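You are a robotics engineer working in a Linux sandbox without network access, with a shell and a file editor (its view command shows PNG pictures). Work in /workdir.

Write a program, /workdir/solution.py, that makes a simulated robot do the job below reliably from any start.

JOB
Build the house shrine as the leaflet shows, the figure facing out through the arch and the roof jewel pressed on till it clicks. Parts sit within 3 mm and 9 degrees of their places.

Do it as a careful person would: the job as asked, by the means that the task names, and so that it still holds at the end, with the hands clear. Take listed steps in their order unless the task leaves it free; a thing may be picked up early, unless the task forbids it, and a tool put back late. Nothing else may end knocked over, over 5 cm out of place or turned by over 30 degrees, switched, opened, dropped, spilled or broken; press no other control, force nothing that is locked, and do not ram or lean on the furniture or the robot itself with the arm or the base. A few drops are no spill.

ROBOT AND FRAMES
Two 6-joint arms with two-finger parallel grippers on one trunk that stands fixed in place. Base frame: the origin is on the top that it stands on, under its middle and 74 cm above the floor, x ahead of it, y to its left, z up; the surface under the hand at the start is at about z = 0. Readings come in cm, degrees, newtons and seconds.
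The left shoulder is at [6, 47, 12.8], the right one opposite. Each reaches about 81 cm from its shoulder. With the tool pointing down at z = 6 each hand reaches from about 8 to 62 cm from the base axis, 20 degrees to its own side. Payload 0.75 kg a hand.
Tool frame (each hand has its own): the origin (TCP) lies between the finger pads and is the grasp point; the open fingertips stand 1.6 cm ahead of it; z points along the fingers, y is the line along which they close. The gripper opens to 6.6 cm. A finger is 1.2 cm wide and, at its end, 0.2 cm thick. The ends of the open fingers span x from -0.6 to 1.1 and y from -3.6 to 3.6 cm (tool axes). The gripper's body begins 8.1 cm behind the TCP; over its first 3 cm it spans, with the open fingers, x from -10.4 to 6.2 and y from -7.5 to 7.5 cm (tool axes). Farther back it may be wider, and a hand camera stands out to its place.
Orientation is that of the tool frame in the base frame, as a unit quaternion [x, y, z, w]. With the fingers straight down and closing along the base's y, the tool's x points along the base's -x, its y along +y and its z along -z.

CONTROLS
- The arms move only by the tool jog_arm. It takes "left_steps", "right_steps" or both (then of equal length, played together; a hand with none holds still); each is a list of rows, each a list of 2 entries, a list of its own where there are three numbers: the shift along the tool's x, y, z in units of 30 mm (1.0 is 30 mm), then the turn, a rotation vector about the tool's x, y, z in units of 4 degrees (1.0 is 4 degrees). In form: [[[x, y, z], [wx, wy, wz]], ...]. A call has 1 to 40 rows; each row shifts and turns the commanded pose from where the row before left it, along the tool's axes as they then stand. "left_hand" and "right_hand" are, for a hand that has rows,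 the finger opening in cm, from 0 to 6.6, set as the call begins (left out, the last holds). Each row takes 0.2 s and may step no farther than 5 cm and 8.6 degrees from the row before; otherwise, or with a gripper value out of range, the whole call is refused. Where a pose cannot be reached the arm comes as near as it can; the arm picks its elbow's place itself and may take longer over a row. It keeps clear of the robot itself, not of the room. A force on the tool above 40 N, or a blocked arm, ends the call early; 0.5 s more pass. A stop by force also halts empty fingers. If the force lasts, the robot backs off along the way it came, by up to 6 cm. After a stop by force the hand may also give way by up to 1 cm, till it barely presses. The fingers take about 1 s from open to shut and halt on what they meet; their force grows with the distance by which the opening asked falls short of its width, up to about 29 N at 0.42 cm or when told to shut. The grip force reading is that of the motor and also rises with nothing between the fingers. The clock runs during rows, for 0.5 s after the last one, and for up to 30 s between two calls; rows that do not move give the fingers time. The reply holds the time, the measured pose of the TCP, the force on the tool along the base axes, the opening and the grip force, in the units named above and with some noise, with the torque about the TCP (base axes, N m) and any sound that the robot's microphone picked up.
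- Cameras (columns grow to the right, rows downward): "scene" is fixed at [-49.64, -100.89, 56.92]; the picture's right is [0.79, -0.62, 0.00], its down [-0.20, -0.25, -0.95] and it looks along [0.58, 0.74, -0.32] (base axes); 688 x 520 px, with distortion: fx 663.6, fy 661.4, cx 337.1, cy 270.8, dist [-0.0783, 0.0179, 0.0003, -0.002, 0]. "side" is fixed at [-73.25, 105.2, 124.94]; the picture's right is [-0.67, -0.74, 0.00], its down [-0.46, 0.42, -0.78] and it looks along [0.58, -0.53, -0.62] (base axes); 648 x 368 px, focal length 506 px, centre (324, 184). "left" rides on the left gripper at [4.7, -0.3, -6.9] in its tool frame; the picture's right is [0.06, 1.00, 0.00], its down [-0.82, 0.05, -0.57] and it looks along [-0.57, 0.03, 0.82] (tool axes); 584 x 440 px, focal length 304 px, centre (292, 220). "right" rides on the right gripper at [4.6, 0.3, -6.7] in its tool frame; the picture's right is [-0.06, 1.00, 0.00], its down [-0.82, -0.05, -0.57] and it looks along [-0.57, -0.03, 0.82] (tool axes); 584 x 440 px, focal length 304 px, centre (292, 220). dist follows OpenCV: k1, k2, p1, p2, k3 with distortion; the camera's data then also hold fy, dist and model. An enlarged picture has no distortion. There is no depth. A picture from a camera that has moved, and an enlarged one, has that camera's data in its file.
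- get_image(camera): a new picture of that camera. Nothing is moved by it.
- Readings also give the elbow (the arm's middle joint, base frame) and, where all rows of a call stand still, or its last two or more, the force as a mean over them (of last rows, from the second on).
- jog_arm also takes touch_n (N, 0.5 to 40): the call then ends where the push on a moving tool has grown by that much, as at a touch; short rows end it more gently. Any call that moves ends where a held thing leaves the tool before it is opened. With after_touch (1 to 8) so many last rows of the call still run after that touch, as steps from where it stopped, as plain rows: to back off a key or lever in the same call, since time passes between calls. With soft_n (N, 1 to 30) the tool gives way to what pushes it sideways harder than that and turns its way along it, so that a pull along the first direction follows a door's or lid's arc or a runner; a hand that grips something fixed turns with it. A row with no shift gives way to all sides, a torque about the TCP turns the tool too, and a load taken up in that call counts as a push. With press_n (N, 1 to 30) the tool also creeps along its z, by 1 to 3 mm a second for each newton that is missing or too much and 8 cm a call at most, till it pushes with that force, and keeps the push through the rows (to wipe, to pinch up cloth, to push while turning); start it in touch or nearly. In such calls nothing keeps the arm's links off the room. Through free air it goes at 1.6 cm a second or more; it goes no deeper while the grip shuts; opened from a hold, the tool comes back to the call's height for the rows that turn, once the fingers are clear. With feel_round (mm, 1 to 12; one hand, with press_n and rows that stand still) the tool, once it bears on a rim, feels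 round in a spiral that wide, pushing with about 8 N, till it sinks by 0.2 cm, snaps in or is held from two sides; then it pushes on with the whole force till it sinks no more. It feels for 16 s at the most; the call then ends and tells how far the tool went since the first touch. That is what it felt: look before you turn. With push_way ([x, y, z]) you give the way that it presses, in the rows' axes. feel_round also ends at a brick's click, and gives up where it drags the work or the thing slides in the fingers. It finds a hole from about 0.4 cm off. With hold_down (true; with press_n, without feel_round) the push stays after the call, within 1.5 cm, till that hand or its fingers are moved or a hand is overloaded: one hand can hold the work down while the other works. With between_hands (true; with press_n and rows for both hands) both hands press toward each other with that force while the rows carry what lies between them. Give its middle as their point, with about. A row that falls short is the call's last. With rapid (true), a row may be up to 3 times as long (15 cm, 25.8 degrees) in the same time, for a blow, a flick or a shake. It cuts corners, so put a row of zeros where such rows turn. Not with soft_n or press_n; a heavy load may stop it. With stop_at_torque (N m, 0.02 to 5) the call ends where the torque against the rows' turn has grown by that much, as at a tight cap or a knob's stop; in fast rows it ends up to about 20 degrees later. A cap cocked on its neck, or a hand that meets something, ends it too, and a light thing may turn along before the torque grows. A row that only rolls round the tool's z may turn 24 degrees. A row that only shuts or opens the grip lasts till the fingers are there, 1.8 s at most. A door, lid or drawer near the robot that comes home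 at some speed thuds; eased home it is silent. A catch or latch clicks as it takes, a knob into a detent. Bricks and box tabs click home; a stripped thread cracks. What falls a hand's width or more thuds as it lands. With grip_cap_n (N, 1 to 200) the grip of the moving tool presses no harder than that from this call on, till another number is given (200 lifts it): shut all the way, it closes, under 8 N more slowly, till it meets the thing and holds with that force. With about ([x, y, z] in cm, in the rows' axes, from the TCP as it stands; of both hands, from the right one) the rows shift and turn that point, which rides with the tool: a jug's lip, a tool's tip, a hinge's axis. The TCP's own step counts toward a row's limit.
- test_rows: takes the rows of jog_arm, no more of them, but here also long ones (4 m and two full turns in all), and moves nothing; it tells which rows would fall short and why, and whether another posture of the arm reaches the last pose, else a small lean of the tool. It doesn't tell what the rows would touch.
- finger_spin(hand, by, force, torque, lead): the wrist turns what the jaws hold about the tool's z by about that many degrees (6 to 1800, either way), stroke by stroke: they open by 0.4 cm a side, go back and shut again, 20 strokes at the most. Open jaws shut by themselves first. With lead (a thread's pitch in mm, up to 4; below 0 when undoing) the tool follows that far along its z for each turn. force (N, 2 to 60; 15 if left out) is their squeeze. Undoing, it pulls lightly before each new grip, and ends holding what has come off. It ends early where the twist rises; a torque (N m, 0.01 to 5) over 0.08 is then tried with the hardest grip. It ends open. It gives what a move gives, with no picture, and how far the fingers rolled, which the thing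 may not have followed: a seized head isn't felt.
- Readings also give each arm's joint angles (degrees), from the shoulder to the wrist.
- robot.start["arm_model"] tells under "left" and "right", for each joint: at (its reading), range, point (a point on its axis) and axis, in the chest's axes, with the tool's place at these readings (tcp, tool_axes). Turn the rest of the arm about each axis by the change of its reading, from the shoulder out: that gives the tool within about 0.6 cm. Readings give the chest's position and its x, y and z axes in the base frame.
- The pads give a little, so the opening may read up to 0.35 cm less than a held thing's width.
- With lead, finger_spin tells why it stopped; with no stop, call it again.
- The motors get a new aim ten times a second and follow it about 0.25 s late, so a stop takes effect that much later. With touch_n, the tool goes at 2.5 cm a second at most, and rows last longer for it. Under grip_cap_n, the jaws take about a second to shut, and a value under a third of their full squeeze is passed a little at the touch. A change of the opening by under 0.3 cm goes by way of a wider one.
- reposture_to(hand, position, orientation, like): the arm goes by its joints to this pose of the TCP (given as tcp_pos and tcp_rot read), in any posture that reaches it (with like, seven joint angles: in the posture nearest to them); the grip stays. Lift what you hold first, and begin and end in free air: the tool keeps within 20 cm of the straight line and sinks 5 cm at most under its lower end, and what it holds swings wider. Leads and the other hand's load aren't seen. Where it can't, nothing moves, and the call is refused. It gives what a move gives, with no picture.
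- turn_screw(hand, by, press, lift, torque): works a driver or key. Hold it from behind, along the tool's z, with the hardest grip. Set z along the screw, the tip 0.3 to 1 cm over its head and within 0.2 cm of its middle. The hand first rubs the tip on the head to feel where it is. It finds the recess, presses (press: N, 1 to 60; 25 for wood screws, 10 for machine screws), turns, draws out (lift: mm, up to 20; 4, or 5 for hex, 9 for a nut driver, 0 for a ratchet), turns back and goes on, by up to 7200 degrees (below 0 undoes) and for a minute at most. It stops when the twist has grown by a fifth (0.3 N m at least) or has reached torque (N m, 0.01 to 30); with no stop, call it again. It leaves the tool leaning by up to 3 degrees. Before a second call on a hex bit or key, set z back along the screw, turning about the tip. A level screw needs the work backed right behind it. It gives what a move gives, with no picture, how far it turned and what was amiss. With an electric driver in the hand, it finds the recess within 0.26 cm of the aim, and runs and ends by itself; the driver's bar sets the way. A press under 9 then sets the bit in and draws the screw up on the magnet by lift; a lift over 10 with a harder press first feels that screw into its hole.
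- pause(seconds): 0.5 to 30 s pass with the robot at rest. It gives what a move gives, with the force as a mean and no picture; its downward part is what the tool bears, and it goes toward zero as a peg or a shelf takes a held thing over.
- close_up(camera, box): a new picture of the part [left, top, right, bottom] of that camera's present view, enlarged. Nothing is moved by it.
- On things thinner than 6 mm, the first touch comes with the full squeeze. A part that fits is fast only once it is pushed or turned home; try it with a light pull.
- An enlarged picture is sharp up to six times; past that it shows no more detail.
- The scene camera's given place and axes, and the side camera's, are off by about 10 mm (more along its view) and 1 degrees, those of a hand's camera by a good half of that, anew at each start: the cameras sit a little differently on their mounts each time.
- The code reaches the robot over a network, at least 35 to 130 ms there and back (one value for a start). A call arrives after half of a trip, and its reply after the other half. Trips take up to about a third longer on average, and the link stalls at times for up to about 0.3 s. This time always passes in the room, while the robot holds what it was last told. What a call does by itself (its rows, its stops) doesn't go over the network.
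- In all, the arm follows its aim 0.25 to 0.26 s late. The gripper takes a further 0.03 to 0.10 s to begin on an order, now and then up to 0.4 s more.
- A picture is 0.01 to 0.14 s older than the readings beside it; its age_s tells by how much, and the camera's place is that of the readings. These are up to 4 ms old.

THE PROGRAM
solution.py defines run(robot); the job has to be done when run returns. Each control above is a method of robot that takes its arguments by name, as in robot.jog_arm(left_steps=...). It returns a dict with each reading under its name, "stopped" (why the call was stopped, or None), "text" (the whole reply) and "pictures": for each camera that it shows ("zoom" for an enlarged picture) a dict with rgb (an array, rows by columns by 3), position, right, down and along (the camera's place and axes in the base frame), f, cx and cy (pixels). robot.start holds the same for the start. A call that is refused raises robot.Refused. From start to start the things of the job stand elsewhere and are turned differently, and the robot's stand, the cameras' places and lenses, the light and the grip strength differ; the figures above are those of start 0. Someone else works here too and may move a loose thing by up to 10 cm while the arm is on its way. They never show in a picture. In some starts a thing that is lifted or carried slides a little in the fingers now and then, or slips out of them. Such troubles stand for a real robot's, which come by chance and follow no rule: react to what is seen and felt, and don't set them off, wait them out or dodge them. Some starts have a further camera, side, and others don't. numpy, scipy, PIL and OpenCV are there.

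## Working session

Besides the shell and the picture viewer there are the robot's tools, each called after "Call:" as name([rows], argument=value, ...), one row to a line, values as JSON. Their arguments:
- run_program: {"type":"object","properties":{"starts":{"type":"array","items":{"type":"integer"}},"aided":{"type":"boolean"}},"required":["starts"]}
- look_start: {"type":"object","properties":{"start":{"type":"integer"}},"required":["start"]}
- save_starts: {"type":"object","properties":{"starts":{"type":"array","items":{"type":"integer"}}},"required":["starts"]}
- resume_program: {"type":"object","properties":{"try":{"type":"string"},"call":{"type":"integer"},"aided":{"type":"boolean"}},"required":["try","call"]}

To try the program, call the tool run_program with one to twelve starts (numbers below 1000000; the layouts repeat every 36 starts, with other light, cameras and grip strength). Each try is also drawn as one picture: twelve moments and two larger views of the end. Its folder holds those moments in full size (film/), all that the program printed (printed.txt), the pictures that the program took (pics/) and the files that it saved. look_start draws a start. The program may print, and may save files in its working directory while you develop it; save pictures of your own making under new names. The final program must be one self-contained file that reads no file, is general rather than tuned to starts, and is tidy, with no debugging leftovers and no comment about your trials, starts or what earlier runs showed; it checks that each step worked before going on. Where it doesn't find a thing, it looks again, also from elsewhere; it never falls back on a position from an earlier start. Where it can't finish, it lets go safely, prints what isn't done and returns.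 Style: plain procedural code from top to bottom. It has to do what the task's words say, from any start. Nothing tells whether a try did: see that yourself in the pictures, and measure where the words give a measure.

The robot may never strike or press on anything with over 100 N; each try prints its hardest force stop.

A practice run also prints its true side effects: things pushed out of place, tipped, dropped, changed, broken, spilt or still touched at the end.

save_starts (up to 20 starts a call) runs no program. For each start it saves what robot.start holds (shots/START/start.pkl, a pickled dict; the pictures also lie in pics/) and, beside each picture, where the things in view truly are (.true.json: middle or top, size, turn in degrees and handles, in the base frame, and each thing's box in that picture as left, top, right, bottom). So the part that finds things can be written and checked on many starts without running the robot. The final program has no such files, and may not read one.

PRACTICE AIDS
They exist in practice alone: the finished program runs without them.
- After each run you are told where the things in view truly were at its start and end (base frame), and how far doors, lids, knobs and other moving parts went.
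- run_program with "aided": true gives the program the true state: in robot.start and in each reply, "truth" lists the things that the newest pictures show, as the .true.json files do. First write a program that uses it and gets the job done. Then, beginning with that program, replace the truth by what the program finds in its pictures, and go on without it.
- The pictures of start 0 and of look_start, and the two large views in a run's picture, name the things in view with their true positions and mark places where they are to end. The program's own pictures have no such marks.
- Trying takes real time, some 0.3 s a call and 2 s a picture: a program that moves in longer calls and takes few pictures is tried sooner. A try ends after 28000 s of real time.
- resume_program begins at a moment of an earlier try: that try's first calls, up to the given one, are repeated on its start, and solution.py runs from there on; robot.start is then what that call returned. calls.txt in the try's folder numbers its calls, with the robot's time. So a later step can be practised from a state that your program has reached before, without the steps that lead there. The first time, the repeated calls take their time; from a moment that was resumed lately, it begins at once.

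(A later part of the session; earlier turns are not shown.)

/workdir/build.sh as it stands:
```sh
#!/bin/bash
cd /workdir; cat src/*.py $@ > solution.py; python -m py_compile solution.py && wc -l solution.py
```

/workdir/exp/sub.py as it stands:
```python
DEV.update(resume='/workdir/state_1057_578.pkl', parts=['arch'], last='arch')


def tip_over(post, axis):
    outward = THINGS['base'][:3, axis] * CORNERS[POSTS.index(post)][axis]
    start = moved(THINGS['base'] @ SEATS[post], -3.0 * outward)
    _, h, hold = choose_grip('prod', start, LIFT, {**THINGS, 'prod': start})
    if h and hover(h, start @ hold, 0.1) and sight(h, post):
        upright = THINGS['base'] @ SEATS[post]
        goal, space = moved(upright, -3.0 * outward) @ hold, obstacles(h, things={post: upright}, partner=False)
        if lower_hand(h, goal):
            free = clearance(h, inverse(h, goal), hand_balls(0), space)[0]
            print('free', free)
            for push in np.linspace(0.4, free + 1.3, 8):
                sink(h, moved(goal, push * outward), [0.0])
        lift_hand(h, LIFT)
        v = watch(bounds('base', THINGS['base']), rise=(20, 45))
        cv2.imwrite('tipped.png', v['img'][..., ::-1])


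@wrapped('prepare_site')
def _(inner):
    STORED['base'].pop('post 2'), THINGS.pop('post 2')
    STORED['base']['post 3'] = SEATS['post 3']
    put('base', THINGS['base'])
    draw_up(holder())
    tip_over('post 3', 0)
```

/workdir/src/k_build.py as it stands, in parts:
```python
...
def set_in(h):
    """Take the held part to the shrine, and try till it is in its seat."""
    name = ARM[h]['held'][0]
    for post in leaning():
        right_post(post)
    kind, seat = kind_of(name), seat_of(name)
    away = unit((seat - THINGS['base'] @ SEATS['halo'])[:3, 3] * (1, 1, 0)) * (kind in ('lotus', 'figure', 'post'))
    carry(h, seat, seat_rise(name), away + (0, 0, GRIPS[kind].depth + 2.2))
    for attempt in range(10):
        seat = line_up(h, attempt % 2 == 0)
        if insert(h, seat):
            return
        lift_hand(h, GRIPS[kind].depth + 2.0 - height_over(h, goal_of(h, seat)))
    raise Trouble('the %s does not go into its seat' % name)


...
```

View /tmp/a.png

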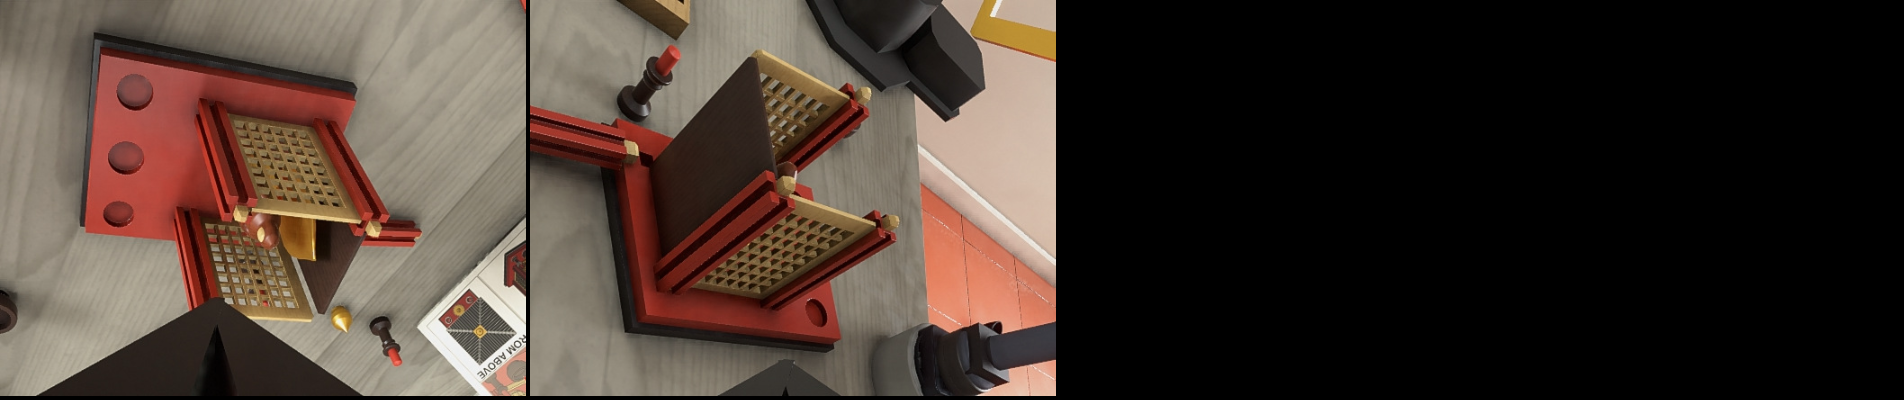

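```bash
cd /workdir && sed -i 's/away + (0, 0, GRIPS\[kind\].depth + 2.2))/away + (0, 0, GRIPS[kind].depth + 2.8))/' src/k_build.py && sed -i 's/np.linspace(0.4, free + 1.3, 8)/np.linspace(0.4, free + 2.05, 9)/' exp/sub.py && ./build.sh exp/log.py exp/sub.py
```

```text
2406 solution.py
```

Call:
resume_program(try="029_start1057", call=578)

```text
start 1057: the program ran to its end; ended at 1491 s after 116 calls; force stops 0; side effects: none; picture: runs/033_start1057/film.png
truly, at the start (base frame, cm): shrine base middle [39.7, -1.1, 1.7], turned -98.0 degrees; lotus seat middle [15.1, -5.0, 1.3], turned -154.0 degrees; robed figure middle [58.6, -21.3, 3.7], turned -144.0 degrees; leaf halo middle [34.6, -41.9, 6.6], turned 4.0 degrees; lattice panel middle [33.4, -24.2, 6.5], turned 4.0 degrees; arch panel middle [33.7, -28.6, 6.5], turned 4.0 degrees; lattice panel middle [34.0, -33.0, 6.5], turned 4.0 degrees; plain panel middle [34.3, -37.3, 6.5], turned 4.0 degrees; grooved post middle [22.2, 32.7, 8.0], turned -115.0 degrees; grooved post middle [20.0, 28.2, 8.0], turned -115.0 degrees; grooved post middle [17.9, 23.7, 8.0], turned -115.0 degrees; grooved post middle [15.7, 19.2, 8.0], turned -115.0 degrees; ceiling board middle [37.0, 21.7, 1.2], turned -109.0 degrees; shrine roof middle [44.3, 42.0, 3.0], turned 22.0 degrees; candlestick middle [50.3, -15.6, 3.2], turned 150.0 degrees; candlestick middle [31.3, -13.3, 3.2], turned 36.0 degrees
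truly, at the end (base frame, cm): shrine base middle [22.3, -4.7, 1.7], turned -75.0 degrees; lotus seat middle [24.9, -4.0, 3.7], turned -77.0 degrees; robed figure middle [24.9, -4.0, 7.8], turned -80.0 degrees; leaf halo middle [27.8, -3.3, 7.0], turned -75.0 degrees; lattice panel middle [26.3, -8.3, 8.3], turned 14.0 degrees; arch panel middle [20.9, -5.0, 8.3], turned 104.0 degrees; lattice panel middle [24.1, 0.5, 8.3], turned 14.0 degrees; plain panel middle [29.4, -2.8, 8.3], turned 104.0 degrees; grooved post middle [22.0, -9.4, 8.4], turned -166.0 degrees; grooved post middle [19.7, -0.7, 8.4], turned 15.0 degrees; grooved post middle [38.5, -5.1, 1.9], turned 102.0 degrees; grooved post middle [28.4, 1.6, 8.4], turned 105.0 degrees; ceiling board middle [37.0, 21.7, 1.2], turned -109.0 degrees; shrine roof middle [44.3, 42.0, 3.0], turned 22.0 degrees; candlestick middle [50.3, -15.6, 3.2], turned 150.0 degrees; candlestick middle [31.3, -13.3, 3.2], turned 36.0 degrees
built 10 False  arRfx. cpu 13 MB 209
```

```bash
cd /workdir; cut -c1-220 runs/033*/trace.txt | sed -n 14,100p
```

```text
1319.8 #595     sink 0.00: -0.32 [ 0.13 -0.   -0.28  6.56 -0.07] fz 1.0
1321.0 #596     sink 0.00: -0.37 [-0.11  0.   -0.37  8.05 -0.18] fz -2.5
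1322.2 #597     sink 0.00: -0.30 [-0.11 -0.01 -0.32  8.95 -0.18] fz 0.7
1328.9 #600 ===== arch
1341.9 #606   gauge 2 arch FAILED -+
1349.4 #610   gauge 3 arch -++ OK 0.63 [0.68 0.5 ] moved [ 1.93 -0.32  0.06  0.12 -8.61 -1.27] off [ 2.53 -0.29 14.73  0.35 -8.78 -1.99] sd [0.61 0.46 0.52] [-1.56  0.06] [0.1  0.04]
1349.4 #610 the post 3 leans
1361.8 #615   examined base [22.5  -4.82 -0.1 ] -75.2 2 share 0.78 suits 0.45
1361.8 #615   righting post 3 [-1.56  0.06]
1373.4 #619   sight 5 post 3 left True share 0.71 suits 0.44 [-0.08 -0.02 -0.02  0.09 -0.15  0.03]
1374.9 #620   poise 1 [0.16 0.02 2.98 0.06 1.1  0.01] q [74. 12. 85.  0. 73. -2.]
1376.5 #621     sink 1.70: 1.98 [ 0.04 -0.12 -0.16  1.06 -0.24] fz 0.9
1378.2 #622     sink 0.60: 0.46 [-0.02 -0.07 -0.    0.46 -0.18] fz 2.2
1379.8 #623     sink -0.10: 0.02 [ 0.03  0.    0.12  0.11 -0.22] fz 1.1
1381.1 #624     sink 0.00: -0.06 [-0.05 -0.01  0.15 -0.88 -0.28] fz 0.5
1382.3 #625     sink 0.00: 0.02 [ 0.03  0.02  0.19 -2.28 -0.25] fz 1.9
1383.6 #626     sink 0.00: -0.03 [-0.   -0.01  0.27 -3.37 -0.21] fz 1.5
1384.8 #627     sink 0.00: -0.01 [ 0.01  0.01  0.2  -4.44 -0.19] fz 1.8
1386.1 #628     sink 0.00: 0.07 [ 0.02  0.02  0.26 -5.69 -0.16] fz 1.5
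1387.3 #629     sink 0.00: -0.11 [ 0.06  0.03  0.32 -7.1  -0.28] fz 1.5
1388.6 #630     sink 0.00: -0.04 [-0.02  0.04  0.35 -7.92 -0.18] fz 0.8
1403.4 #637   gauge 6 arch ++ OK 0.82 [0.99 0.72] moved [ 0.2  -0.2  -0.12  0.12 -1.15  1.38] off [ 0.34 -0.2  14.77  0.17 -1.34  1.82] sd [0.56 1.36 0.93] [0.04 0.02] [ 0.02 -0.01]
1408.0 #640   poise 3 [-0.03 -0.07  2.52  0.67  0.7  -0.14] q [ 66.  10.  67.   9.  92. -38.]
1409.9 #641     sink 13.00: 12.73 [-0.01 -0.07  0.41  0.31  0.11] fz 1.7
1411.8 #642     sink 13.00: 13.16 [-0.02  0.15  0.5   0.72 -0.15] fz 2.2
1413.6 #643     sink 13.00: 13.15 [-0.08 -0.03  0.43  0.64 -0.07] fz 1.3
1419.4 #647   gauge 7 arch +++ OK 0.64 [0.88 0.59 0.53] moved [-0.11 -0.03  0.03  0.02  1.01  0.23] off [-0.19 -0.13 13.1   0.36  1.57  0.15] sd [0.26 0.29 0.32] [ 0.04 -0.01] [ 0.06 -0.03]
1422.5 #648     sink 12.70: 12.63 [-0.06 -0.07  0.68  0.82  0.13] fz 2.1
1425.4 #649     sink 11.90: 12.08 [-0.05 -0.16  0.52  0.66  0.24] fz 5.0
1425.4 #651   gauge 8 arch ++ OK 0.68 [0.65 0.74] moved [0.04 0.   0.04 0.11 0.09 0.14] off [-0.04 -0.19 12.1   0.63  0.75  0.48] sd [0.28 0.28 0.31] [ 0.06 -0.01] [ 0.09 -0.05]
1428.0 #652     sink 11.90: 12.11 [-0.05 -0.18  0.55  0.85  0.32] fz 5.3
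1429.6 #653     sink 11.74: 12.09 [-0.23 -0.09  0.84  1.22  0.3 ] fz 11.0
1429.6 #653   >> feed_panel False
1429.6 #653   >> insert False
1431.5 #656   gauge 9 arch ++ OK 0.70 [0.68 0.73] moved [ 0.16 -0.05  0.01 -0.06 -0.82  0.35] off [ 0.03 -0.3  13.76  0.58  0.11  0.69] sd [0.48 0.37 0.39] [ 0.05 -0.03] [ 0.11 -0.05]
1431.5 #656   poise 0 [ 0.04 -0.24  2.06  0.58  0.12  0.69] q [ 67.  10.  67.   9.  92. -38.]
1434.2 #657     sink 13.00: 12.99 [-0.11 -0.06  0.37  0.29  0.17] fz 1.4
1436.0 #658     sink 13.00: 13.11 [ 0.01  0.14  0.48  0.26 -0.26] fz 2.5
1437.9 #659     sink 13.00: 12.97 [-0.    0.1   0.34  0.28 -0.08] fz 2.9
1437.9 #661   gauge 10 arch ++ OK 0.67 [0.66 0.69] moved [-0.01  0.01 -0.01  0.16 -0.05 -0.01] off [-0.02  0.04 12.95  0.51  0.23 -0.05] sd [0.33 0.31 0.34] [ 0.05 -0.02] [ 0.11 -0.05]
1440.6 #662     sink 12.70: 12.79 [-0.04 -0.04  0.18  0.28 -0.08] fz 1.9
1443.5 #663     sink 11.90: 11.63 [-0.11 -0.03  0.09  0.03  0.05] fz 1.6
1443.5 #665   gauge 11 arch ++ OK 0.65 [0.64 0.67] moved [ 0.05  0.02 -0.01  0.09 -0.05  0.01] off [-0.05 -0.04 11.62  0.18 -0.03  0.48] sd [0.27 0.31 0.31] [ 0.05 -0.02] [ 0.12 -0.1 ]
1446.0 #666     sink 11.27: 11.15 [-0.07  0.02  0.23 -0.11 -0.08] fz 1.3
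1447.7 #667     sink 10.82: 10.85 [-0.12 -0.1   0.05 -0.01  0.36] fz 2.0
1447.7 #669   gauge 12 arch ++ OK 0.68 [0.67 0.7 ] moved [ 0.02 -0.01 -0.   -0.02 -0.08  0.04] off [-0.09 -0.04 10.83  0.03 -0.08  0.41] sd [0.26 0.33 0.3 ] [ 0.   -0.15] [ 0.12 -0.18]
1450.5 #670     sink 9.54: 9.20 [-0.   -0.05 -0.16 -0.4   0.4 ] fz 1.5
1452.3 #671     sink 8.70: 8.15 [ 0.03 -0.05 -0.27 -0.48  0.29] fz 0.8
1452.3 #673   gauge 13 arch ++ OK 0.66 [0.63 0.73] moved [ 0.04  0.03 -0.01  0.04 -0.14 -0.03] off [ 0.06 -0.03  8.13 -0.23 -0.61  0.33] sd [0.21 0.31 0.29] [ 0.06 -0.04] [ 0.12 -0.08]
1455.1 #674     sink 6.84: 6.55 [ 0.02 -0.09 -0.32 -0.36  0.02] fz 0.6
1457.0 #675     sink 5.25: 5.27 [ 0.07 -0.02 -0.12 -0.07  0.05] fz 1.7
1458.8 #676     sink 3.97: 4.28 [-0.03  0.11  0.33  0.3   0.13] fz 0.9
1460.7 #677     sink 2.98: 3.56 [-0.12  0.13  0.45  0.44 -0.42] fz 1.1
1462.5 #678     sink 2.26: 2.62 [-0.05 -0.05  0.42  0.54  0.03] fz 0.9
1464.4 #679     sink 1.32: 1.45 [-0.07  0.03  0.1   0.16 -0.15] fz 1.2
1466.2 #680     sink 0.70: 0.84 [-0.04  0.01  0.1   0.16 -0.12] fz 1.8
1466.2 #680   >> feed_panel True
1467.9 #681     sink 0.44: 0.43 [-0.    0.04  0.28  0.14  0.04] fz 1.8
1469.5 #682     sink 0.03: 0.16 [-0.08  0.07  0.29  0.3   0.04] fz 1.8
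1471.2 #683     sink -0.24: 0.02 [-0.12  0.16  0.54  0.52 -0.14] fz 12.6
1472.8 #684     sink -0.30: 0.01 [-0.2   0.18  0.56  0.68 -0.14] fz 12.5
1474.5 #685     sink -0.45: -0.00 [-0.29  0.22  0.66  0.92 -0.22] fz 12.7
1474.5 #687   gauge 14 arch ++ OK 0.64 [0.51 0.78] moved [ 0.22 -0.14  0.03 -0.6  -1.19 -0.08] off [ 0.08 -0.08  0.02  0.06 -0.27 -0.  ] sd [0.21 0.36 0.33] [-0.07  0.14] [-0.07  0.07]
1474.5 #687   >> insert True
1481.6 #692   gauge 15 arch ++ OK 0.57 [0.38 0.85] moved [ 0.03 -0.06 -0.18  0.7  -0.04  0.14] off [-0.07  0.1  -0.2   0.7  -0.04  0.43] sd [0.25 0.4  0.32] [-0.01  0.  ] [ 0.07 -0.11]
1481.6 #692   >> confirm True
1481.6 #692 CHECKPOINT arch cpu 13
1481.6 #692 Stopped: last part
1490.7 #694 Not done: arch, bowl, candlestick 1, candlestick 2, lid, ceiling, roof, jewel
```

View /workdir/runs/033_start1057/tipped.png

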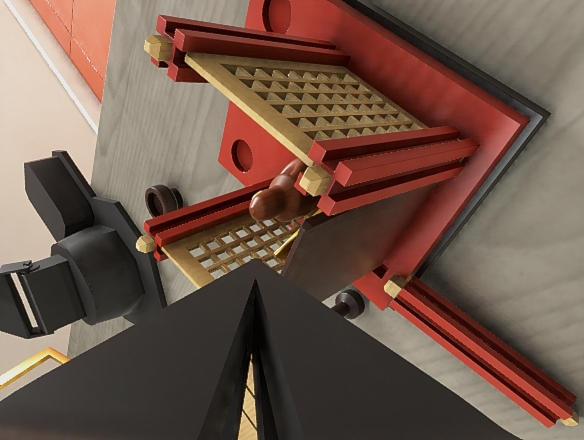

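```bash
cd /workdir && rm -rf src_034 && cp -r src src_034 && ./build.sh exp/log.py; free -m; df -h /workdir | tail -1
```

```text
2379 solution.py
               total        used        free      shared  buff/cache   available
Mem:            3984         341        3678          13         176        3642
Swap:              0           0           0
/dev/vda        252G  2.6G   79G   4% /
```

Call:
run_program(starts=[2035,2027,2031,2036,2039,2042,2046,2049])

```text
start 2035: the program ran to its end; ended at 1663 s after 895 calls; force stops 0; side effects: none; picture: runs/034_start2035/film.png
truly, at the start (base frame, cm): shrine base middle [34.9, 8.9, 1.7], turned -77.0 degrees; lotus seat middle [50.4, -23.6, 1.3], turned 30.0 degrees; robed figure middle [19.7, -5.4, 3.7], turned -161.0 degrees; leaf halo middle [39.7, -23.0, 6.6], turned 24.0 degrees; lattice panel middle [32.4, -6.8, 6.5], turned 24.0 degrees; arch panel middle [34.2, -10.8, 6.5], turned 24.0 degrees; lattice panel middle [36.0, -14.8, 6.5], turned 24.0 degrees; plain panel middle [37.8, -18.9, 6.5], turned 24.0 degrees; grooved post middle [26.6, 46.6, 8.0], turned -102.0 degrees; grooved post middle [25.6, 41.7, 8.0], turned -102.0 degrees; grooved post middle [24.6, 36.8, 8.0], turned -102.0 degrees; grooved post middle [23.6, 31.9, 8.0], turned -102.0 degrees; ceiling board middle [44.6, 28.5, 1.2], turned 0.0 degrees; shrine roof middle [45.6, 48.3, 3.0], turned 113.0 degrees; candlestick middle [51.9, 8.8, 3.2], turned 61.0 degrees; candlestick middle [33.4, -35.4, 3.2], turned -120.0 degrees
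truly, at the end (base frame, cm): shrine base middle [21.7, 1.4, 1.7], turned -65.0 degrees; lotus seat middle [24.1, 2.6, 3.7], turned 25.0 degrees; robed figure middle [24.2, 2.6, 7.8], turned -64.0 degrees; leaf halo middle [26.9, 3.9, 7.0], turned 115.0 degrees; lattice panel middle [26.3, -1.4, 8.3], turned 25.0 degrees; arch panel middle [20.3, 0.7, 8.3], turned 115.0 degrees; lattice panel middle [22.6, 6.8, 8.3], turned 24.0 degrees; plain panel middle [28.6, 4.5, 8.3], turned 115.0 degrees; grooved post middle [26.6, 8.6, 8.4], turned 115.0 degrees; grooved post middle [30.4, 0.5, 8.4], turned 115.0 degrees; grooved post middle [18.4, 4.8, 8.4], turned 25.0 degrees; grooved post middle [22.3, -3.3, 8.4], turned -155.0 degrees; ceiling board middle [24.5, 2.6, 15.6], turned 115.0 degrees; shrine roof middle [24.5, 2.7, 18.4], turned 25.0 degrees; candlestick middle [13.3, 3.0, 5.0], turned 131.0 degrees; candlestick middle [17.6, -6.0, 5.0], turned -109.0 degrees
built 18 True  ha. lo. fi. po. po. po. po. plfx. la. la. ar. bo. ca. ca. li. ce. ro. je~. cpu 125 MB 439

start 2027: the program ran to its end; ended at 1645 s after 888 calls; force stops 0; side effects: none; picture: runs/034_start2027/film.png
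truly, at the start (base frame, cm): shrine base middle [35.5, 2.9, 1.7], turned -89.0 degrees; lotus seat middle [38.0, -12.0, 1.3], turned 16.0 degrees; robed figure middle [32.1, -21.5, 3.7], turned 24.0 degrees; leaf halo middle [42.6, -41.8, 6.6], turned -27.0 degrees; lattice panel middle [50.7, -26.1, 6.5], turned -27.0 degrees; arch panel middle [48.7, -30.0, 6.5], turned -27.0 degrees; lattice panel middle [46.7, -33.9, 6.5], turned -27.0 degrees; plain panel middle [44.7, -37.8, 6.5], turned -27.0 degrees; grooved post middle [26.2, 31.3, 8.0], turned -108.0 degrees; grooved post middle [24.6, 26.6, 8.0], turned -108.0 degrees; grooved post middle [23.0, 21.9, 8.0], turned -108.0 degrees; grooved post middle [21.5, 17.1, 8.0], turned -108.0 degrees; ceiling board middle [38.1, 19.9, 1.2], turned -84.0 degrees; shrine roof middle [49.6, 40.9, 3.0], turned -137.0 degrees; candlestick middle [22.0, -3.4, 3.2], turned -44.0 degrees; candlestick middle [29.4, -35.0, 3.2], turned 166.0 degrees
truly, at the end (base frame, cm): shrine base middle [29.1, -2.5, 1.7], turned -77.0 degrees; lotus seat middle [31.7, -1.9, 3.7], turned -77.0 degrees; robed figure middle [31.8, -1.9, 7.8], turned -77.0 degrees; leaf halo middle [34.7, -1.2, 7.0], turned -78.0 degrees; lattice panel middle [33.0, -6.2, 8.3], turned 13.0 degrees; arch panel middle [27.6, -2.8, 8.3], turned -77.0 degrees; lattice panel middle [30.9, 2.6, 8.3], turned -167.0 degrees; plain panel middle [36.4, -0.9, 8.3], turned -77.0 degrees; grooved post middle [28.6, -7.2, 8.4], turned -167.0 degrees; grooved post middle [26.6, 1.6, 8.4], turned 13.0 degrees; grooved post middle [37.4, -5.2, 8.4], turned 103.0 degrees; grooved post middle [35.4, 3.5, 8.4], turned 103.0 degrees; ceiling board middle [32.0, -1.9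, 15.6], turned 103.0 degrees; shrine roof middle [32.1, -1.9, 18.4], turned 13.0 degrees; candlestick middle [21.3, 0.9, 5.0], turned -110.0 degrees; candlestick middle [23.5, -8.8, 5.0], turned 163.0 degrees
built 18 True ? hax. lo??. fi. po. po. po. po. pl. la. la. ar. bo. ca. ca. li. ce. ro. je~. cpu 121 MB 448

start 2031: the program ran to its end; ended at 1872 s after 998 calls; force stops 2, the hardest at 46 N; side effects: none; picture: runs/034_start2031/film.png
truly, at the start (base frame, cm): shrine base middle [22.4, 5.5, 1.7], turned 103.0 degrees; lotus seat middle [46.8, -24.1, 1.3], turned -42.0 degrees; robed figure middle [57.3, -25.8, 3.7], turned 88.0 degrees; leaf halo middle [31.0, -28.8, 6.6], turned -15.0 degrees; lattice panel middle [35.5, -11.6, 6.5], turned -15.0 degrees; arch panel middle [34.4, -15.9, 6.5], turned -15.0 degrees; lattice panel middle [33.3, -20.1, 6.5], turned -15.0 degrees; plain panel middle [32.2, -24.4, 6.5], turned -15.0 degrees; grooved post middle [20.6, 35.7, 8.0], turned -116.0 degrees; grooved post middle [18.4, 31.2, 8.0], turned -116.0 degrees; grooved post middle [16.2, 26.7, 8.0], turned -116.0 degrees; grooved post middle [13.9, 22.3, 8.0], turned -116.0 degrees; ceiling board middle [37.3, 24.9, 1.2], turned -75.0 degrees; shrine roof middle [41.9, 46.5, 3.0], turned -21.0 degrees; candlestick middle [20.4, -9.9, 3.2], turned -178.0 degrees; candlestick middle [9.2, -32.3, 3.2], turned 51.0 degrees
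truly, at the end (base frame, cm): shrine base middle [18.6, -6.9, 1.7], turned 80.0 degrees; lotus seat middle [15.9, -6.4, 3.7], turned -10.0 degrees; robed figure middle [16.0, -6.4, 7.8], turned 79.0 degrees; leaf halo middle [12.9, -5.8, 7.0], turned -99.0 degrees; lattice panel middle [16.4, -1.9, 8.3], turned 170.0 degrees; arch panel middle [20.0, -7.1, 8.3], turned -100.0 degrees; lattice panel middle [14.8, -10.8, 8.3], turned 170.0 degrees; plain panel middle [11.2, -5.6, 8.3], turned -100.0 degrees; grooved post middle [20.8, -2.7, 8.4], turned 170.0 degrees; grooved post middle [19.3, -11.5, 8.4], turned 80.0 degrees; grooved post middle [11.9, -1.1, 8.4], turned 80.0 degrees; grooved post middle [10.4, -10.1, 8.4], turned 80.0 degrees; ceiling board middle [15.6, -6.4, 15.6], turned 80.0 degrees; shrine roof middle [15.6, -6.3, 18.4], turned -10.0 degrees; candlestick middle [24.5, -12.9, 5.0], turned -41.0 degrees; candlestick middle [26.2, -3.0, 5.0], turned 25.0 degrees
built 18 True !! ha. lo. fi. pox. po. po. pox. pl. lafx. la. ar. bo. ca. ca. li. ce. ro. je~. cpu 143 MB 446

start 2036: the program ran to its end; ended at 1242 s after 547 calls; force stops 0; side effects: none; picture: runs/034_start2036/film.png
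truly, at the start (base frame, cm): shrine base middle [14.2, 1.9, 1.7], turned 178.0 degrees; lotus seat middle [35.8, 15.8, 1.3], turned -10.0 degrees; robed figure middle [44.0, 16.0, 3.7], turned -177.0 degrees; leaf halo middle [30.4, -33.6, 6.6], turned -9.0 degrees; lattice panel middle [33.1, -16.1, 6.5], turned -9.0 degrees; arch panel middle [32.4, -20.4, 6.5], turned -9.0 degrees; lattice panel middle [31.7, -24.8, 6.5], turned -9.0 degrees; plain panel middle [31.1, -29.1, 6.5], turned -9.0 degrees; grooved post middle [13.9, 33.4, 8.0], turned -53.0 degrees; grooved post middle [16.9, 29.4, 8.0], turned -53.0 degrees; grooved post middle [19.9, 25.3, 8.0], turned -53.0 degrees; grooved post middle [22.9, 21.3, 8.0], turned -53.0 degrees; ceiling board middle [37.4, 30.3, 1.2], turned -7.0 degrees; shrine roof middle [33.0, 50.3, 3.0], turned -15.0 degrees; candlestick middle [10.1, -20.4, 3.2], turned 93.0 degrees; candlestick middle [16.4, -30.8, 3.2], turned 50.0 degrees
truly, at the end (base frame, cm): shrine base middle [18.2, -4.6, 1.7], turned 178.0 degrees; lotus seat middle [18.1, -7.3, 3.7], turned -93.0 degrees; robed figure middle [18.1, -7.4, 7.8], turned 178.0 degrees; leaf halo middle [18.0, -10.3, 7.0], turned 178.0 degrees; lattice panel middle [33.0, -16.2, 6.5], turned -9.0 degrees; arch panel middle [32.4, -20.4, 6.5], turned -9.0 degrees; lattice panel middle [31.7, -24.8, 6.5], turned -9.0 degrees; plain panel middle [31.0, -29.1, 6.5], turned -9.0 degrees; grooved post middle [22.4, -12.3, 8.4], turned -92.0 degrees; grooved post middle [13.4, -11.9, 8.4], turned -92.0 degrees; grooved post middle [20.1, 27.0, 9.0], turned -53.0 degrees; grooved post middle [22.8, 21.4, 8.0], turned -53.0 degrees; ceiling board middle [37.4, 30.3,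 1.2], turned -7.0 degrees; shrine roof middle [33.0, 50.3, 3.0], turned -15.0 degrees; candlestick middle [10.1, -20.4, 3.2], turned 93.0 degrees; candlestick middle [16.4, -30.8, 3.2], turned 50.0 degrees
built 5 False  ha. lo. fi. po. po. po! cpu 137 MB 494

start 2039: the program ran to its end; ended at 1621 s after 856 calls; force stops 0; side effects: none; picture: runs/034_start2039/film.png
truly, at the start (base frame, cm): shrine base middle [28.1, -0.3, 1.7], turned 99.0 degrees; lotus seat middle [27.8, -34.0, 1.3], turned -149.0 degrees; robed figure middle [49.0, 1.3, 3.7], turned 106.0 degrees; lattice panel middle [37.3, -13.2, 6.5], turned 4.0 degrees; arch panel middle [37.6, -17.5, 6.5], turned 4.0 degrees; lattice panel middle [37.9, -21.9, 6.5], turned 4.0 degrees; plain panel middle [38.3, -26.3, 6.5], turned 4.0 degrees; grooved post middle [24.0, 41.2, 8.0], turned -67.0 degrees; grooved post middle [26.0, 36.6, 8.0], turned -67.0 degrees; grooved post middle [28.0, 32.0, 8.0], turned -67.0 degrees; grooved post middle [29.9, 27.4, 8.0], turned -67.0 degrees; ceiling board middle [44.2, 18.8, 1.2], turned 26.0 degrees; shrine roof middle [55.7, 44.2, 3.0], turned 45.0 degrees; candlestick middle [33.5, -40.7, 3.2], turned -132.0 degrees; candlestick middle [15.4, -21.7, 3.2], turned 102.0 degrees; censer middle [53.3, -20.1, 1.4], turned -57.0 degrees
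truly, at the end (base frame, cm): shrine base middle [22.5, -5.0, 1.7], turned 110.0 degrees; lotus seat middle [20.0, -5.8, 3.7], turned 20.0 degrees; robed figure middle [20.0, -5.8, 7.8], turned 110.0 degrees; leaf halo middle [17.1, -6.9, 7.0], turned 110.0 degrees; lattice panel middle [18.1, -1.8, 8.3], turned -160.0 degrees; arch panel middle [23.9, -4.5, 8.3], turned -70.0 degrees; lattice panel middle [21.2, -10.2, 8.3], turned -160.0 degrees; plain panel middle [15.5, -7.5, 8.3], turned 110.0 degrees; grooved post middle [22.4, -0.2, 8.4], turned -160.0 degrees; grooved post middle [25.4, -8.7, 8.4], turned 110.0 degrees; grooved post middle [13.9, -3.3, 8.4], turned -70.0 degrees; grooved post middle [17.0, -11.7, 8.4], turned -71.0 degrees; ceiling board middle [19.7, -6.0, 15.6], turned 110.0 degrees; shrine roof middle [19.8, -6.0, 18.4], turned 20.0 degrees; candlestick middle [27.3, 2.1, 5.0], turned 143.0 degrees; candlestick middle [30.6, -7.4, 5.0], turned -131.0 degrees
built 18 True  ha. lo. fi. po. po. po. po. pl. la. la. ar. bo. ca. ca. li. ce. ro. je~. cpu 123 MB 446

start 2042: the program ran to its end; ended at 1677 s after 898 calls; force stops 0; side effects: none; picture: runs/034_start2042/film.png
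truly, at the start (base frame, cm): shrine base middle [40.6, 4.7, 1.7], turned 96.0 degrees; lotus seat middle [23.6, -5.4, 1.3], turned 125.0 degrees; robed figure middle [38.4, -46.5, 3.7], turned 168.0 degrees; leaf halo middle [36.8, -36.4, 6.6], turned 15.0 degrees; lattice panel middle [32.3, -19.2, 6.5], turned 15.0 degrees; arch panel middle [33.4, -23.5, 6.5], turned 15.0 degrees; lattice panel middle [34.5, -27.7, 6.5], turned 15.0 degrees; plain panel middle [35.6, -32.0, 6.5], turned 15.0 degrees; grooved post middle [30.2, 34.9, 8.0], turned -110.0 degrees; grooved post middle [28.4, 30.2, 8.0], turned -110.0 degrees; grooved post middle [26.7, 25.5, 8.0], turned -110.0 degrees; grooved post middle [24.9, 20.8, 8.0], turned -110.0 degrees; ceiling board middle [43.0, 23.7, 1.2], turned 91.0 degrees; shrine roof middle [46.2, 42.2, 3.0], turned -98.0 degrees; candlestick middle [44.0, -11.1, 3.2], turned -130.0 degrees; candlestick middle [23.0, -34.6, 3.2], turned 100.0 degrees
truly, at the end (base frame, cm): shrine base middle [27.3, -5.1, 1.7], turned 108.0 degrees; lotus seat middle [24.8, -5.9, 3.7], turned -162.0 degrees; robed figure middle [24.8, -5.9, 7.8], turned 107.0 degrees; leaf halo middle [21.9, -6.9, 7.0], turned 108.0 degrees; lattice panel middle [23.1, -1.7, 8.3], turned -162.0 degrees; arch panel middle [28.8, -4.6, 8.3], turned -72.0 degrees; lattice panel middle [25.9, -10.3, 8.3], turned 18.0 degrees; plain panel middle [20.2, -7.3, 8.3], turned 108.0 degrees; grooved post middle [21.5, -11.7, 8.4], turned -72.0 degrees; grooved post middle [18.8, -3.1, 8.4], turned 108.0 degrees; grooved post middle [30.2, -8.9, 8.4], turned 107.0 degrees; grooved post middle [27.4, -0.3, 8.4], turned 18.0 degrees; ceiling board middle [24.5, -6.0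, 15.6], turned -72.0 degrees; shrine roof middle [24.5, -6.1, 18.4], turned -72.0 degrees; candlestick middle [35.4, -7.6, 5.0], turned 9.0 degrees; candlestick middle [32.3, 1.7, 5.0], turned 0.0 degrees
built 18 True  ha. lox. fi. po. po. po. pox. pl. la. la. ar. bo. ca. ca. li. ce. ro. je~. cpu 129 MB 442

start 2046: the program ran to its end; ended at 1699 s after 902 calls; force stops 0; side effects: none; picture: runs/034_start2046/film.png
truly, at the start (base frame, cm): shrine base middle [32.7, 1.8, 1.7], turned -91.0 degrees; lotus seat middle [44.1, -12.9, 1.3], turned -56.0 degrees; robed figure middle [31.4, -13.1, 3.7], turned 82.0 degrees; leaf halo middle [41.8, -37.3, 6.6], turned 1.0 degrees; lattice panel middle [41.5, -19.5, 6.5], turned 1.0 degrees; arch panel middle [41.6, -23.9, 6.5], turned 1.0 degrees; lattice panel middle [41.6, -28.3, 6.5], turned 1.0 degrees; plain panel middle [41.7, -32.7, 6.5], turned 1.0 degrees; grooved post middle [28.0, 37.1, 8.0], turned -112.0 degrees; grooved post middle [26.2, 32.5, 8.0], turned -112.0 degrees; grooved post middle [24.3, 27.9, 8.0], turned -112.0 degrees; grooved post middle [22.4, 23.2, 8.0], turned -112.0 degrees; ceiling board middle [42.0, 20.6, 1.2], turned -90.0 degrees; shrine roof middle [53.2, 38.0, 3.0], turned 79.0 degrees; candlestick middle [16.2, -5.6, 3.2], turned 63.0 degrees; candlestick middle [50.8, -22.2, 3.2], turned 52.0 degrees
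truly, at the end (base frame, cm): shrine base middle [23.2, -2.9, 1.7], turned -79.0 degrees; lotus seat middle [25.9, -2.4, 3.7], turned 11.0 degrees; robed figure middle [25.9, -2.4, 7.8], turned -79.0 degrees; leaf halo middle [28.8, -1.8, 7.0], turned -79.0 degrees; lattice panel middle [27.1, -6.8, 8.3], turned -169.0 degrees; arch panel middle [21.8, -3.1, 8.3], turned -79.0 degrees; lattice panel middle [25.4, 2.1, 8.3], turned 10.0 degrees; plain panel middle [30.7, -1.5, 8.3], turned 101.0 degrees; grooved post middle [22.6, -7.6, 8.4], turned -170.0 degrees; grooved post middle [20.9, 1.3, 8.4], turned 101.0 degrees; grooved post middle [31.5, -5.9, 8.4], turned 100.0 degrees; grooved post middle [29.8, 2.9, 8.4], turned 101.0 degrees; ceiling board middle [26.2, -2.4, 15.6], turned 10.0 degrees; shrine roof middle [26.2, -2.3, 18.4], turned 10.0 degrees; candlestick middle [15.6, 0.8, 5.0], turned 0.0 degrees; candlestick middle [17.3, -9.1, 5.0], turned 52.0 degrees
built 18 True  ha. lo. fi. po. po. po. po. pl. lafx. la. ar. bo. ca. ca. li. ce. ro. je~. cpu 127 MB 466

start 2049: the program ran to its end; ended at 1569 s after 857 calls; force stops 0; side effects: none; picture: runs/034_start2049/film.png
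truly, at the start (base frame, cm): shrine base middle [30.5, 1.1, 1.7], turned -78.0 degrees; lotus seat middle [17.3, -15.6, 1.3], turned -177.0 degrees; robed figure middle [27.7, -13.9, 3.7], turned 22.0 degrees; leaf halo middle [40.1, -37.1, 6.6], turned -4.0 degrees; lattice panel middle [41.2, -19.4, 6.5], turned -4.0 degrees; arch panel middle [40.9, -23.8, 6.5], turned -4.0 degrees; lattice panel middle [40.6, -28.2, 6.5], turned -4.0 degrees; plain panel middle [40.3, -32.6, 6.5], turned -4.0 degrees; grooved post middle [23.5, 34.5, 8.0], turned -91.0 degrees; grooved post middle [23.5, 29.5, 8.0], turned -91.0 degrees; grooved post middle [23.4, 24.5, 8.0], turned -91.0 degrees; grooved post middle [23.3, 19.5, 8.0], turned -91.0 degrees; ceiling board middle [43.9, 19.6, 1.2], turned -98.0 degrees; shrine roof middle [53.0, 40.3, 3.0], turned 123.0 degrees; candlestick middle [10.7, -25.9, 3.2], turned 143.0 degrees; candlestick middle [35.0, -13.9, 3.2], turned 160.0 degrees
truly, at the end (base frame, cm): shrine base middle [22.9, -2.4, 1.7], turned -78.0 degrees; lotus seat middle [25.6, -1.8, 3.7], turned 104.0 degrees; robed figure middle [25.6, -1.8, 7.8], turned -76.0 degrees; leaf halo middle [28.5, -1.2, 7.0], turned -79.0 degrees; lattice panel middle [26.8, -6.1, 8.3], turned -168.0 degrees; arch panel middle [21.5, -2.6, 8.3], turned -78.0 degrees; lattice panel middle [24.9, 2.7, 8.3], turned -168.0 degrees; plain panel middle [30.3, -0.8, 8.3], turned 102.0 degrees; grooved post middle [29.4, 3.6, 8.4], turned -78.0 degrees; grooved post middle [31.2, -5.2, 8.4], turned 102.0 degrees; grooved post middle [20.5, 1.7, 8.4], turned 12.0 degrees; grooved post middle [22.4, -7.1, 8.4], turned 11.0 degrees; ceiling board middle [25.9, -1.8, 15.6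], turned -168.0 degrees; shrine roof middle [25.9, -1.8, 18.4], turned 13.0 degrees; candlestick middle [17.3, -8.6, 5.0], turned 93.0 degrees; candlestick middle [15.2, 1.2, 5.0], turned 126.0 degrees
built 18 True  ha?. lo?????????. fi. po. po. po. po. pl. la. la. ar. bo. ca. ca. li. ce. ro. je~. cpu 121 MB 446
```

```bash
cd /workdir; cut -c1-260 runs/034_start2036/trace.txt | awk '/===== post 3/{f=1} f' | head -90
```

```text
 609.5 #302 ===== post 3
 619.9 #306   sight 40 post 3 left True share 0.79 suits 0.68 [-0.03  0.02 -0.01 -0.05  0.05  0.11]
 621.3 #307   poise 1 [-0.01 -0.02  2.79 -1.35 -1.22 -0.01] q [ 58. -25. 127.  -0.  68.   5.]
 622.9 #308     sink 1.70: 1.67 [-0.08 -0.03 -0.74 -0.63  0.4 ] fz 1.4
 624.5 #309     sink 0.60: 0.50 [ 0.02 -0.03 -0.14 -0.15  0.03] fz 1.3
 626.1 #310     sink -0.10: -0.11 [-0.02 -0.    0.38  0.37 -0.05] fz 1.5
 628.1 #311   grasped post 3 left gap 1.72 21.4 tilt 13
 630.1 #313    !! stopped in row 10 (left hand): the held thing left the tool; the commanded pose is now the []
 632.7 #313 the left arm was stopped: stopped in row 10 (left hand): the held thing left the tool; the commanded pose is now the measured one
 643.5 #318   examined base [17.73 -4.67 -0.03] 177.8 2 share 0.91 suits 0.40
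 655.8 #324 post 3 peak 0.12 [19.5 32. ]
 665.9 #328   examined post 3 [20.42 31.15  0.01] 1.6 2 share 0.17 suits 0.08
 669.8 #330 post 3 peak 0.19 [ 2.5 29. ]
 679.0 #334   examined post 3 [ 2.31 29.24  0.01] -0.1 2 share 0.04 suits 0.01
 679.0 #334 post 3 peak 0.16 [21. 30.]
 689.0 #338   examined post 3 [20.79 28.54  0.  ] -2.5 2 share 0.20 suits 0.16
 729.8 #354 post 3 peak 0.20 [ 24.5 -48.5]
 740.0 #358   examined post 3 [ 24.41 -47.92  -0.01] -0.1 2 share 0.07 suits 0.01
 784.5 #374 post 3 peak 0.19 [ 21.5 -53.5]
 792.5 #378   examined post 3 [ 22.05 -52.86   0.03] 0.2 2 share 0.28 suits 0.08
 808.2 #384 post 3 peak 0.13 [ 15.  -54.5]
 818.1 #388   examined post 3 [ 14.8  -53.89  -0.  ] 1.4 2 share 0.13 suits 0.00
 818.1 #388 post 3 peak 0.12 [ 5.5 14.5]
 830.4 #392   examined post 3 [ 5.55 14.11  0.01] -0.0 2 share 0.01 suits 0.00
 830.4 #392 post 3 peak 0.12 [15.5 23.5]
 830.4 #392 post 3 peak 0.12 [21. 30.]
 843.1 #396   examined post 3 [20.47 28.83  0.01] 1.7 2 share 0.31 suits 0.11
 852.4 #400   examined post 3 [20.29 27.24  0.04] 2.7 2 share 0.33 suits 0.10
 852.4 #400 not found: post 3
 859.7 #404   examined base [17.8  -4.75 -0.04] 177.7 2 share 0.92 suits 0.61
 877.1 #410 post 3 peak 0.05 [21.5 30. ]
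 881.5 #412 post 3 peak 0.05 [21.5 30. ]
 886.7 #414 post 3 peak 0.09 [15.5 24. ]
 924.9 #430 post 3 peak 0.19 [ 34.5 -55.5]
 933.5 #434   examined post 3 [ 34.22 -55.55   0.01] 0.4 2 share 0.12 suits 0.04
 980.5 #450 post 3 peak 0.17 [ 22.5 -47.5]
 989.6 #454   examined post 3 [ 22.04 -48.01  -0.01] 0.2 2 share 0.09 suits 0.04
1010.3 #462 post 3 peak 0.13 [ 21.5 -43.5]
1021.0 #466   examined post 3 [ 21.56 -43.3    0.01] -0.3 2 share 0.19 suits 0.03
1026.2 #468 post 3 peak 0.13 [ 22. -52.]
1036.9 #472   examined post 3 [ 22.12 -51.84  -0.02] -0.0 2 share 0.14 suits 0.13
1036.9 #472 post 3 peak 0.13 [ 2.5 12. ]
1052.3 #477   examined post 3 [ 2.41 12.09  0.  ] 0.3 2 share 0.04 suits 0.01
1052.3 #477 post 3 peak 0.12 [15.5 24. ]
1065.3 #481   examined post 3 [16.56 24.26  0.01] -1.7 2 share 0.13 suits 0.07
1065.3 #481 not found: post 3
1075.3 #485   examined base [17.78 -4.69 -0.04] 177.8 2 share 0.92 suits 0.61
1083.8 #489 post 3 peak 0.14 [ 4.5 32.5]
1091.8 #493   examined post 3 [ 3.99 32.29  0.02] 0.3 2 share 0.01 suits 0.01
1100.1 #497 post 3 peak 0.11 [ 2.5 25.5]
1107.0 #499 post 3 peak 0.11 [ 2.5 25.5]
1150.7 #515 post 3 peak 0.13 [ 27. -45.]
1158.8 #519   examined post 3 [ 27.79 -45.15  -0.02] 0.3 2 share 0.14 suits 0.01
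1201.7 #535 post 3 peak 0.13 [22.5 28. ]
1211.6 #539   examined post 3 [20.14 27.82  0.02] -2.4 2 share 0.26 suits 0.26
1216.8 #541 post 3 peak 0.13 [  4. -36.]
1226.0 #545   examined post 3 [  4.39 -35.4   -0.03] 0.2 2 share 0.06 suits 0.00
1226.0 #545 post 3 peak 0.12 [15.5 23.5]
1226.0 #545 post 3 peak 0.12 [15.5 23.5]
1226.0 #545 post 3 peak 0.12 [15.5 23.5]
1226.0 #545 not found: post 3
1226.0 #545 Traceback (most recent call last):
  File "solution.py", line 2335, in _
    inner(name)
    ~~~~~^^^^^^
  File "solution.py", line 2084, in seat_part
    raise Trouble('the %s is not in its seat' % name)
<run_path>.Trouble: the post 3 is not in its seat

1226.0 #545 Stopped: the post 3 is not in its seat
1242.3 #547 Not done: post 3, post 4, plain, lattice 1, lattice 2, arch, bowl, candlestick 1, candlestick 2, lid, ceiling, roof, jewel
```

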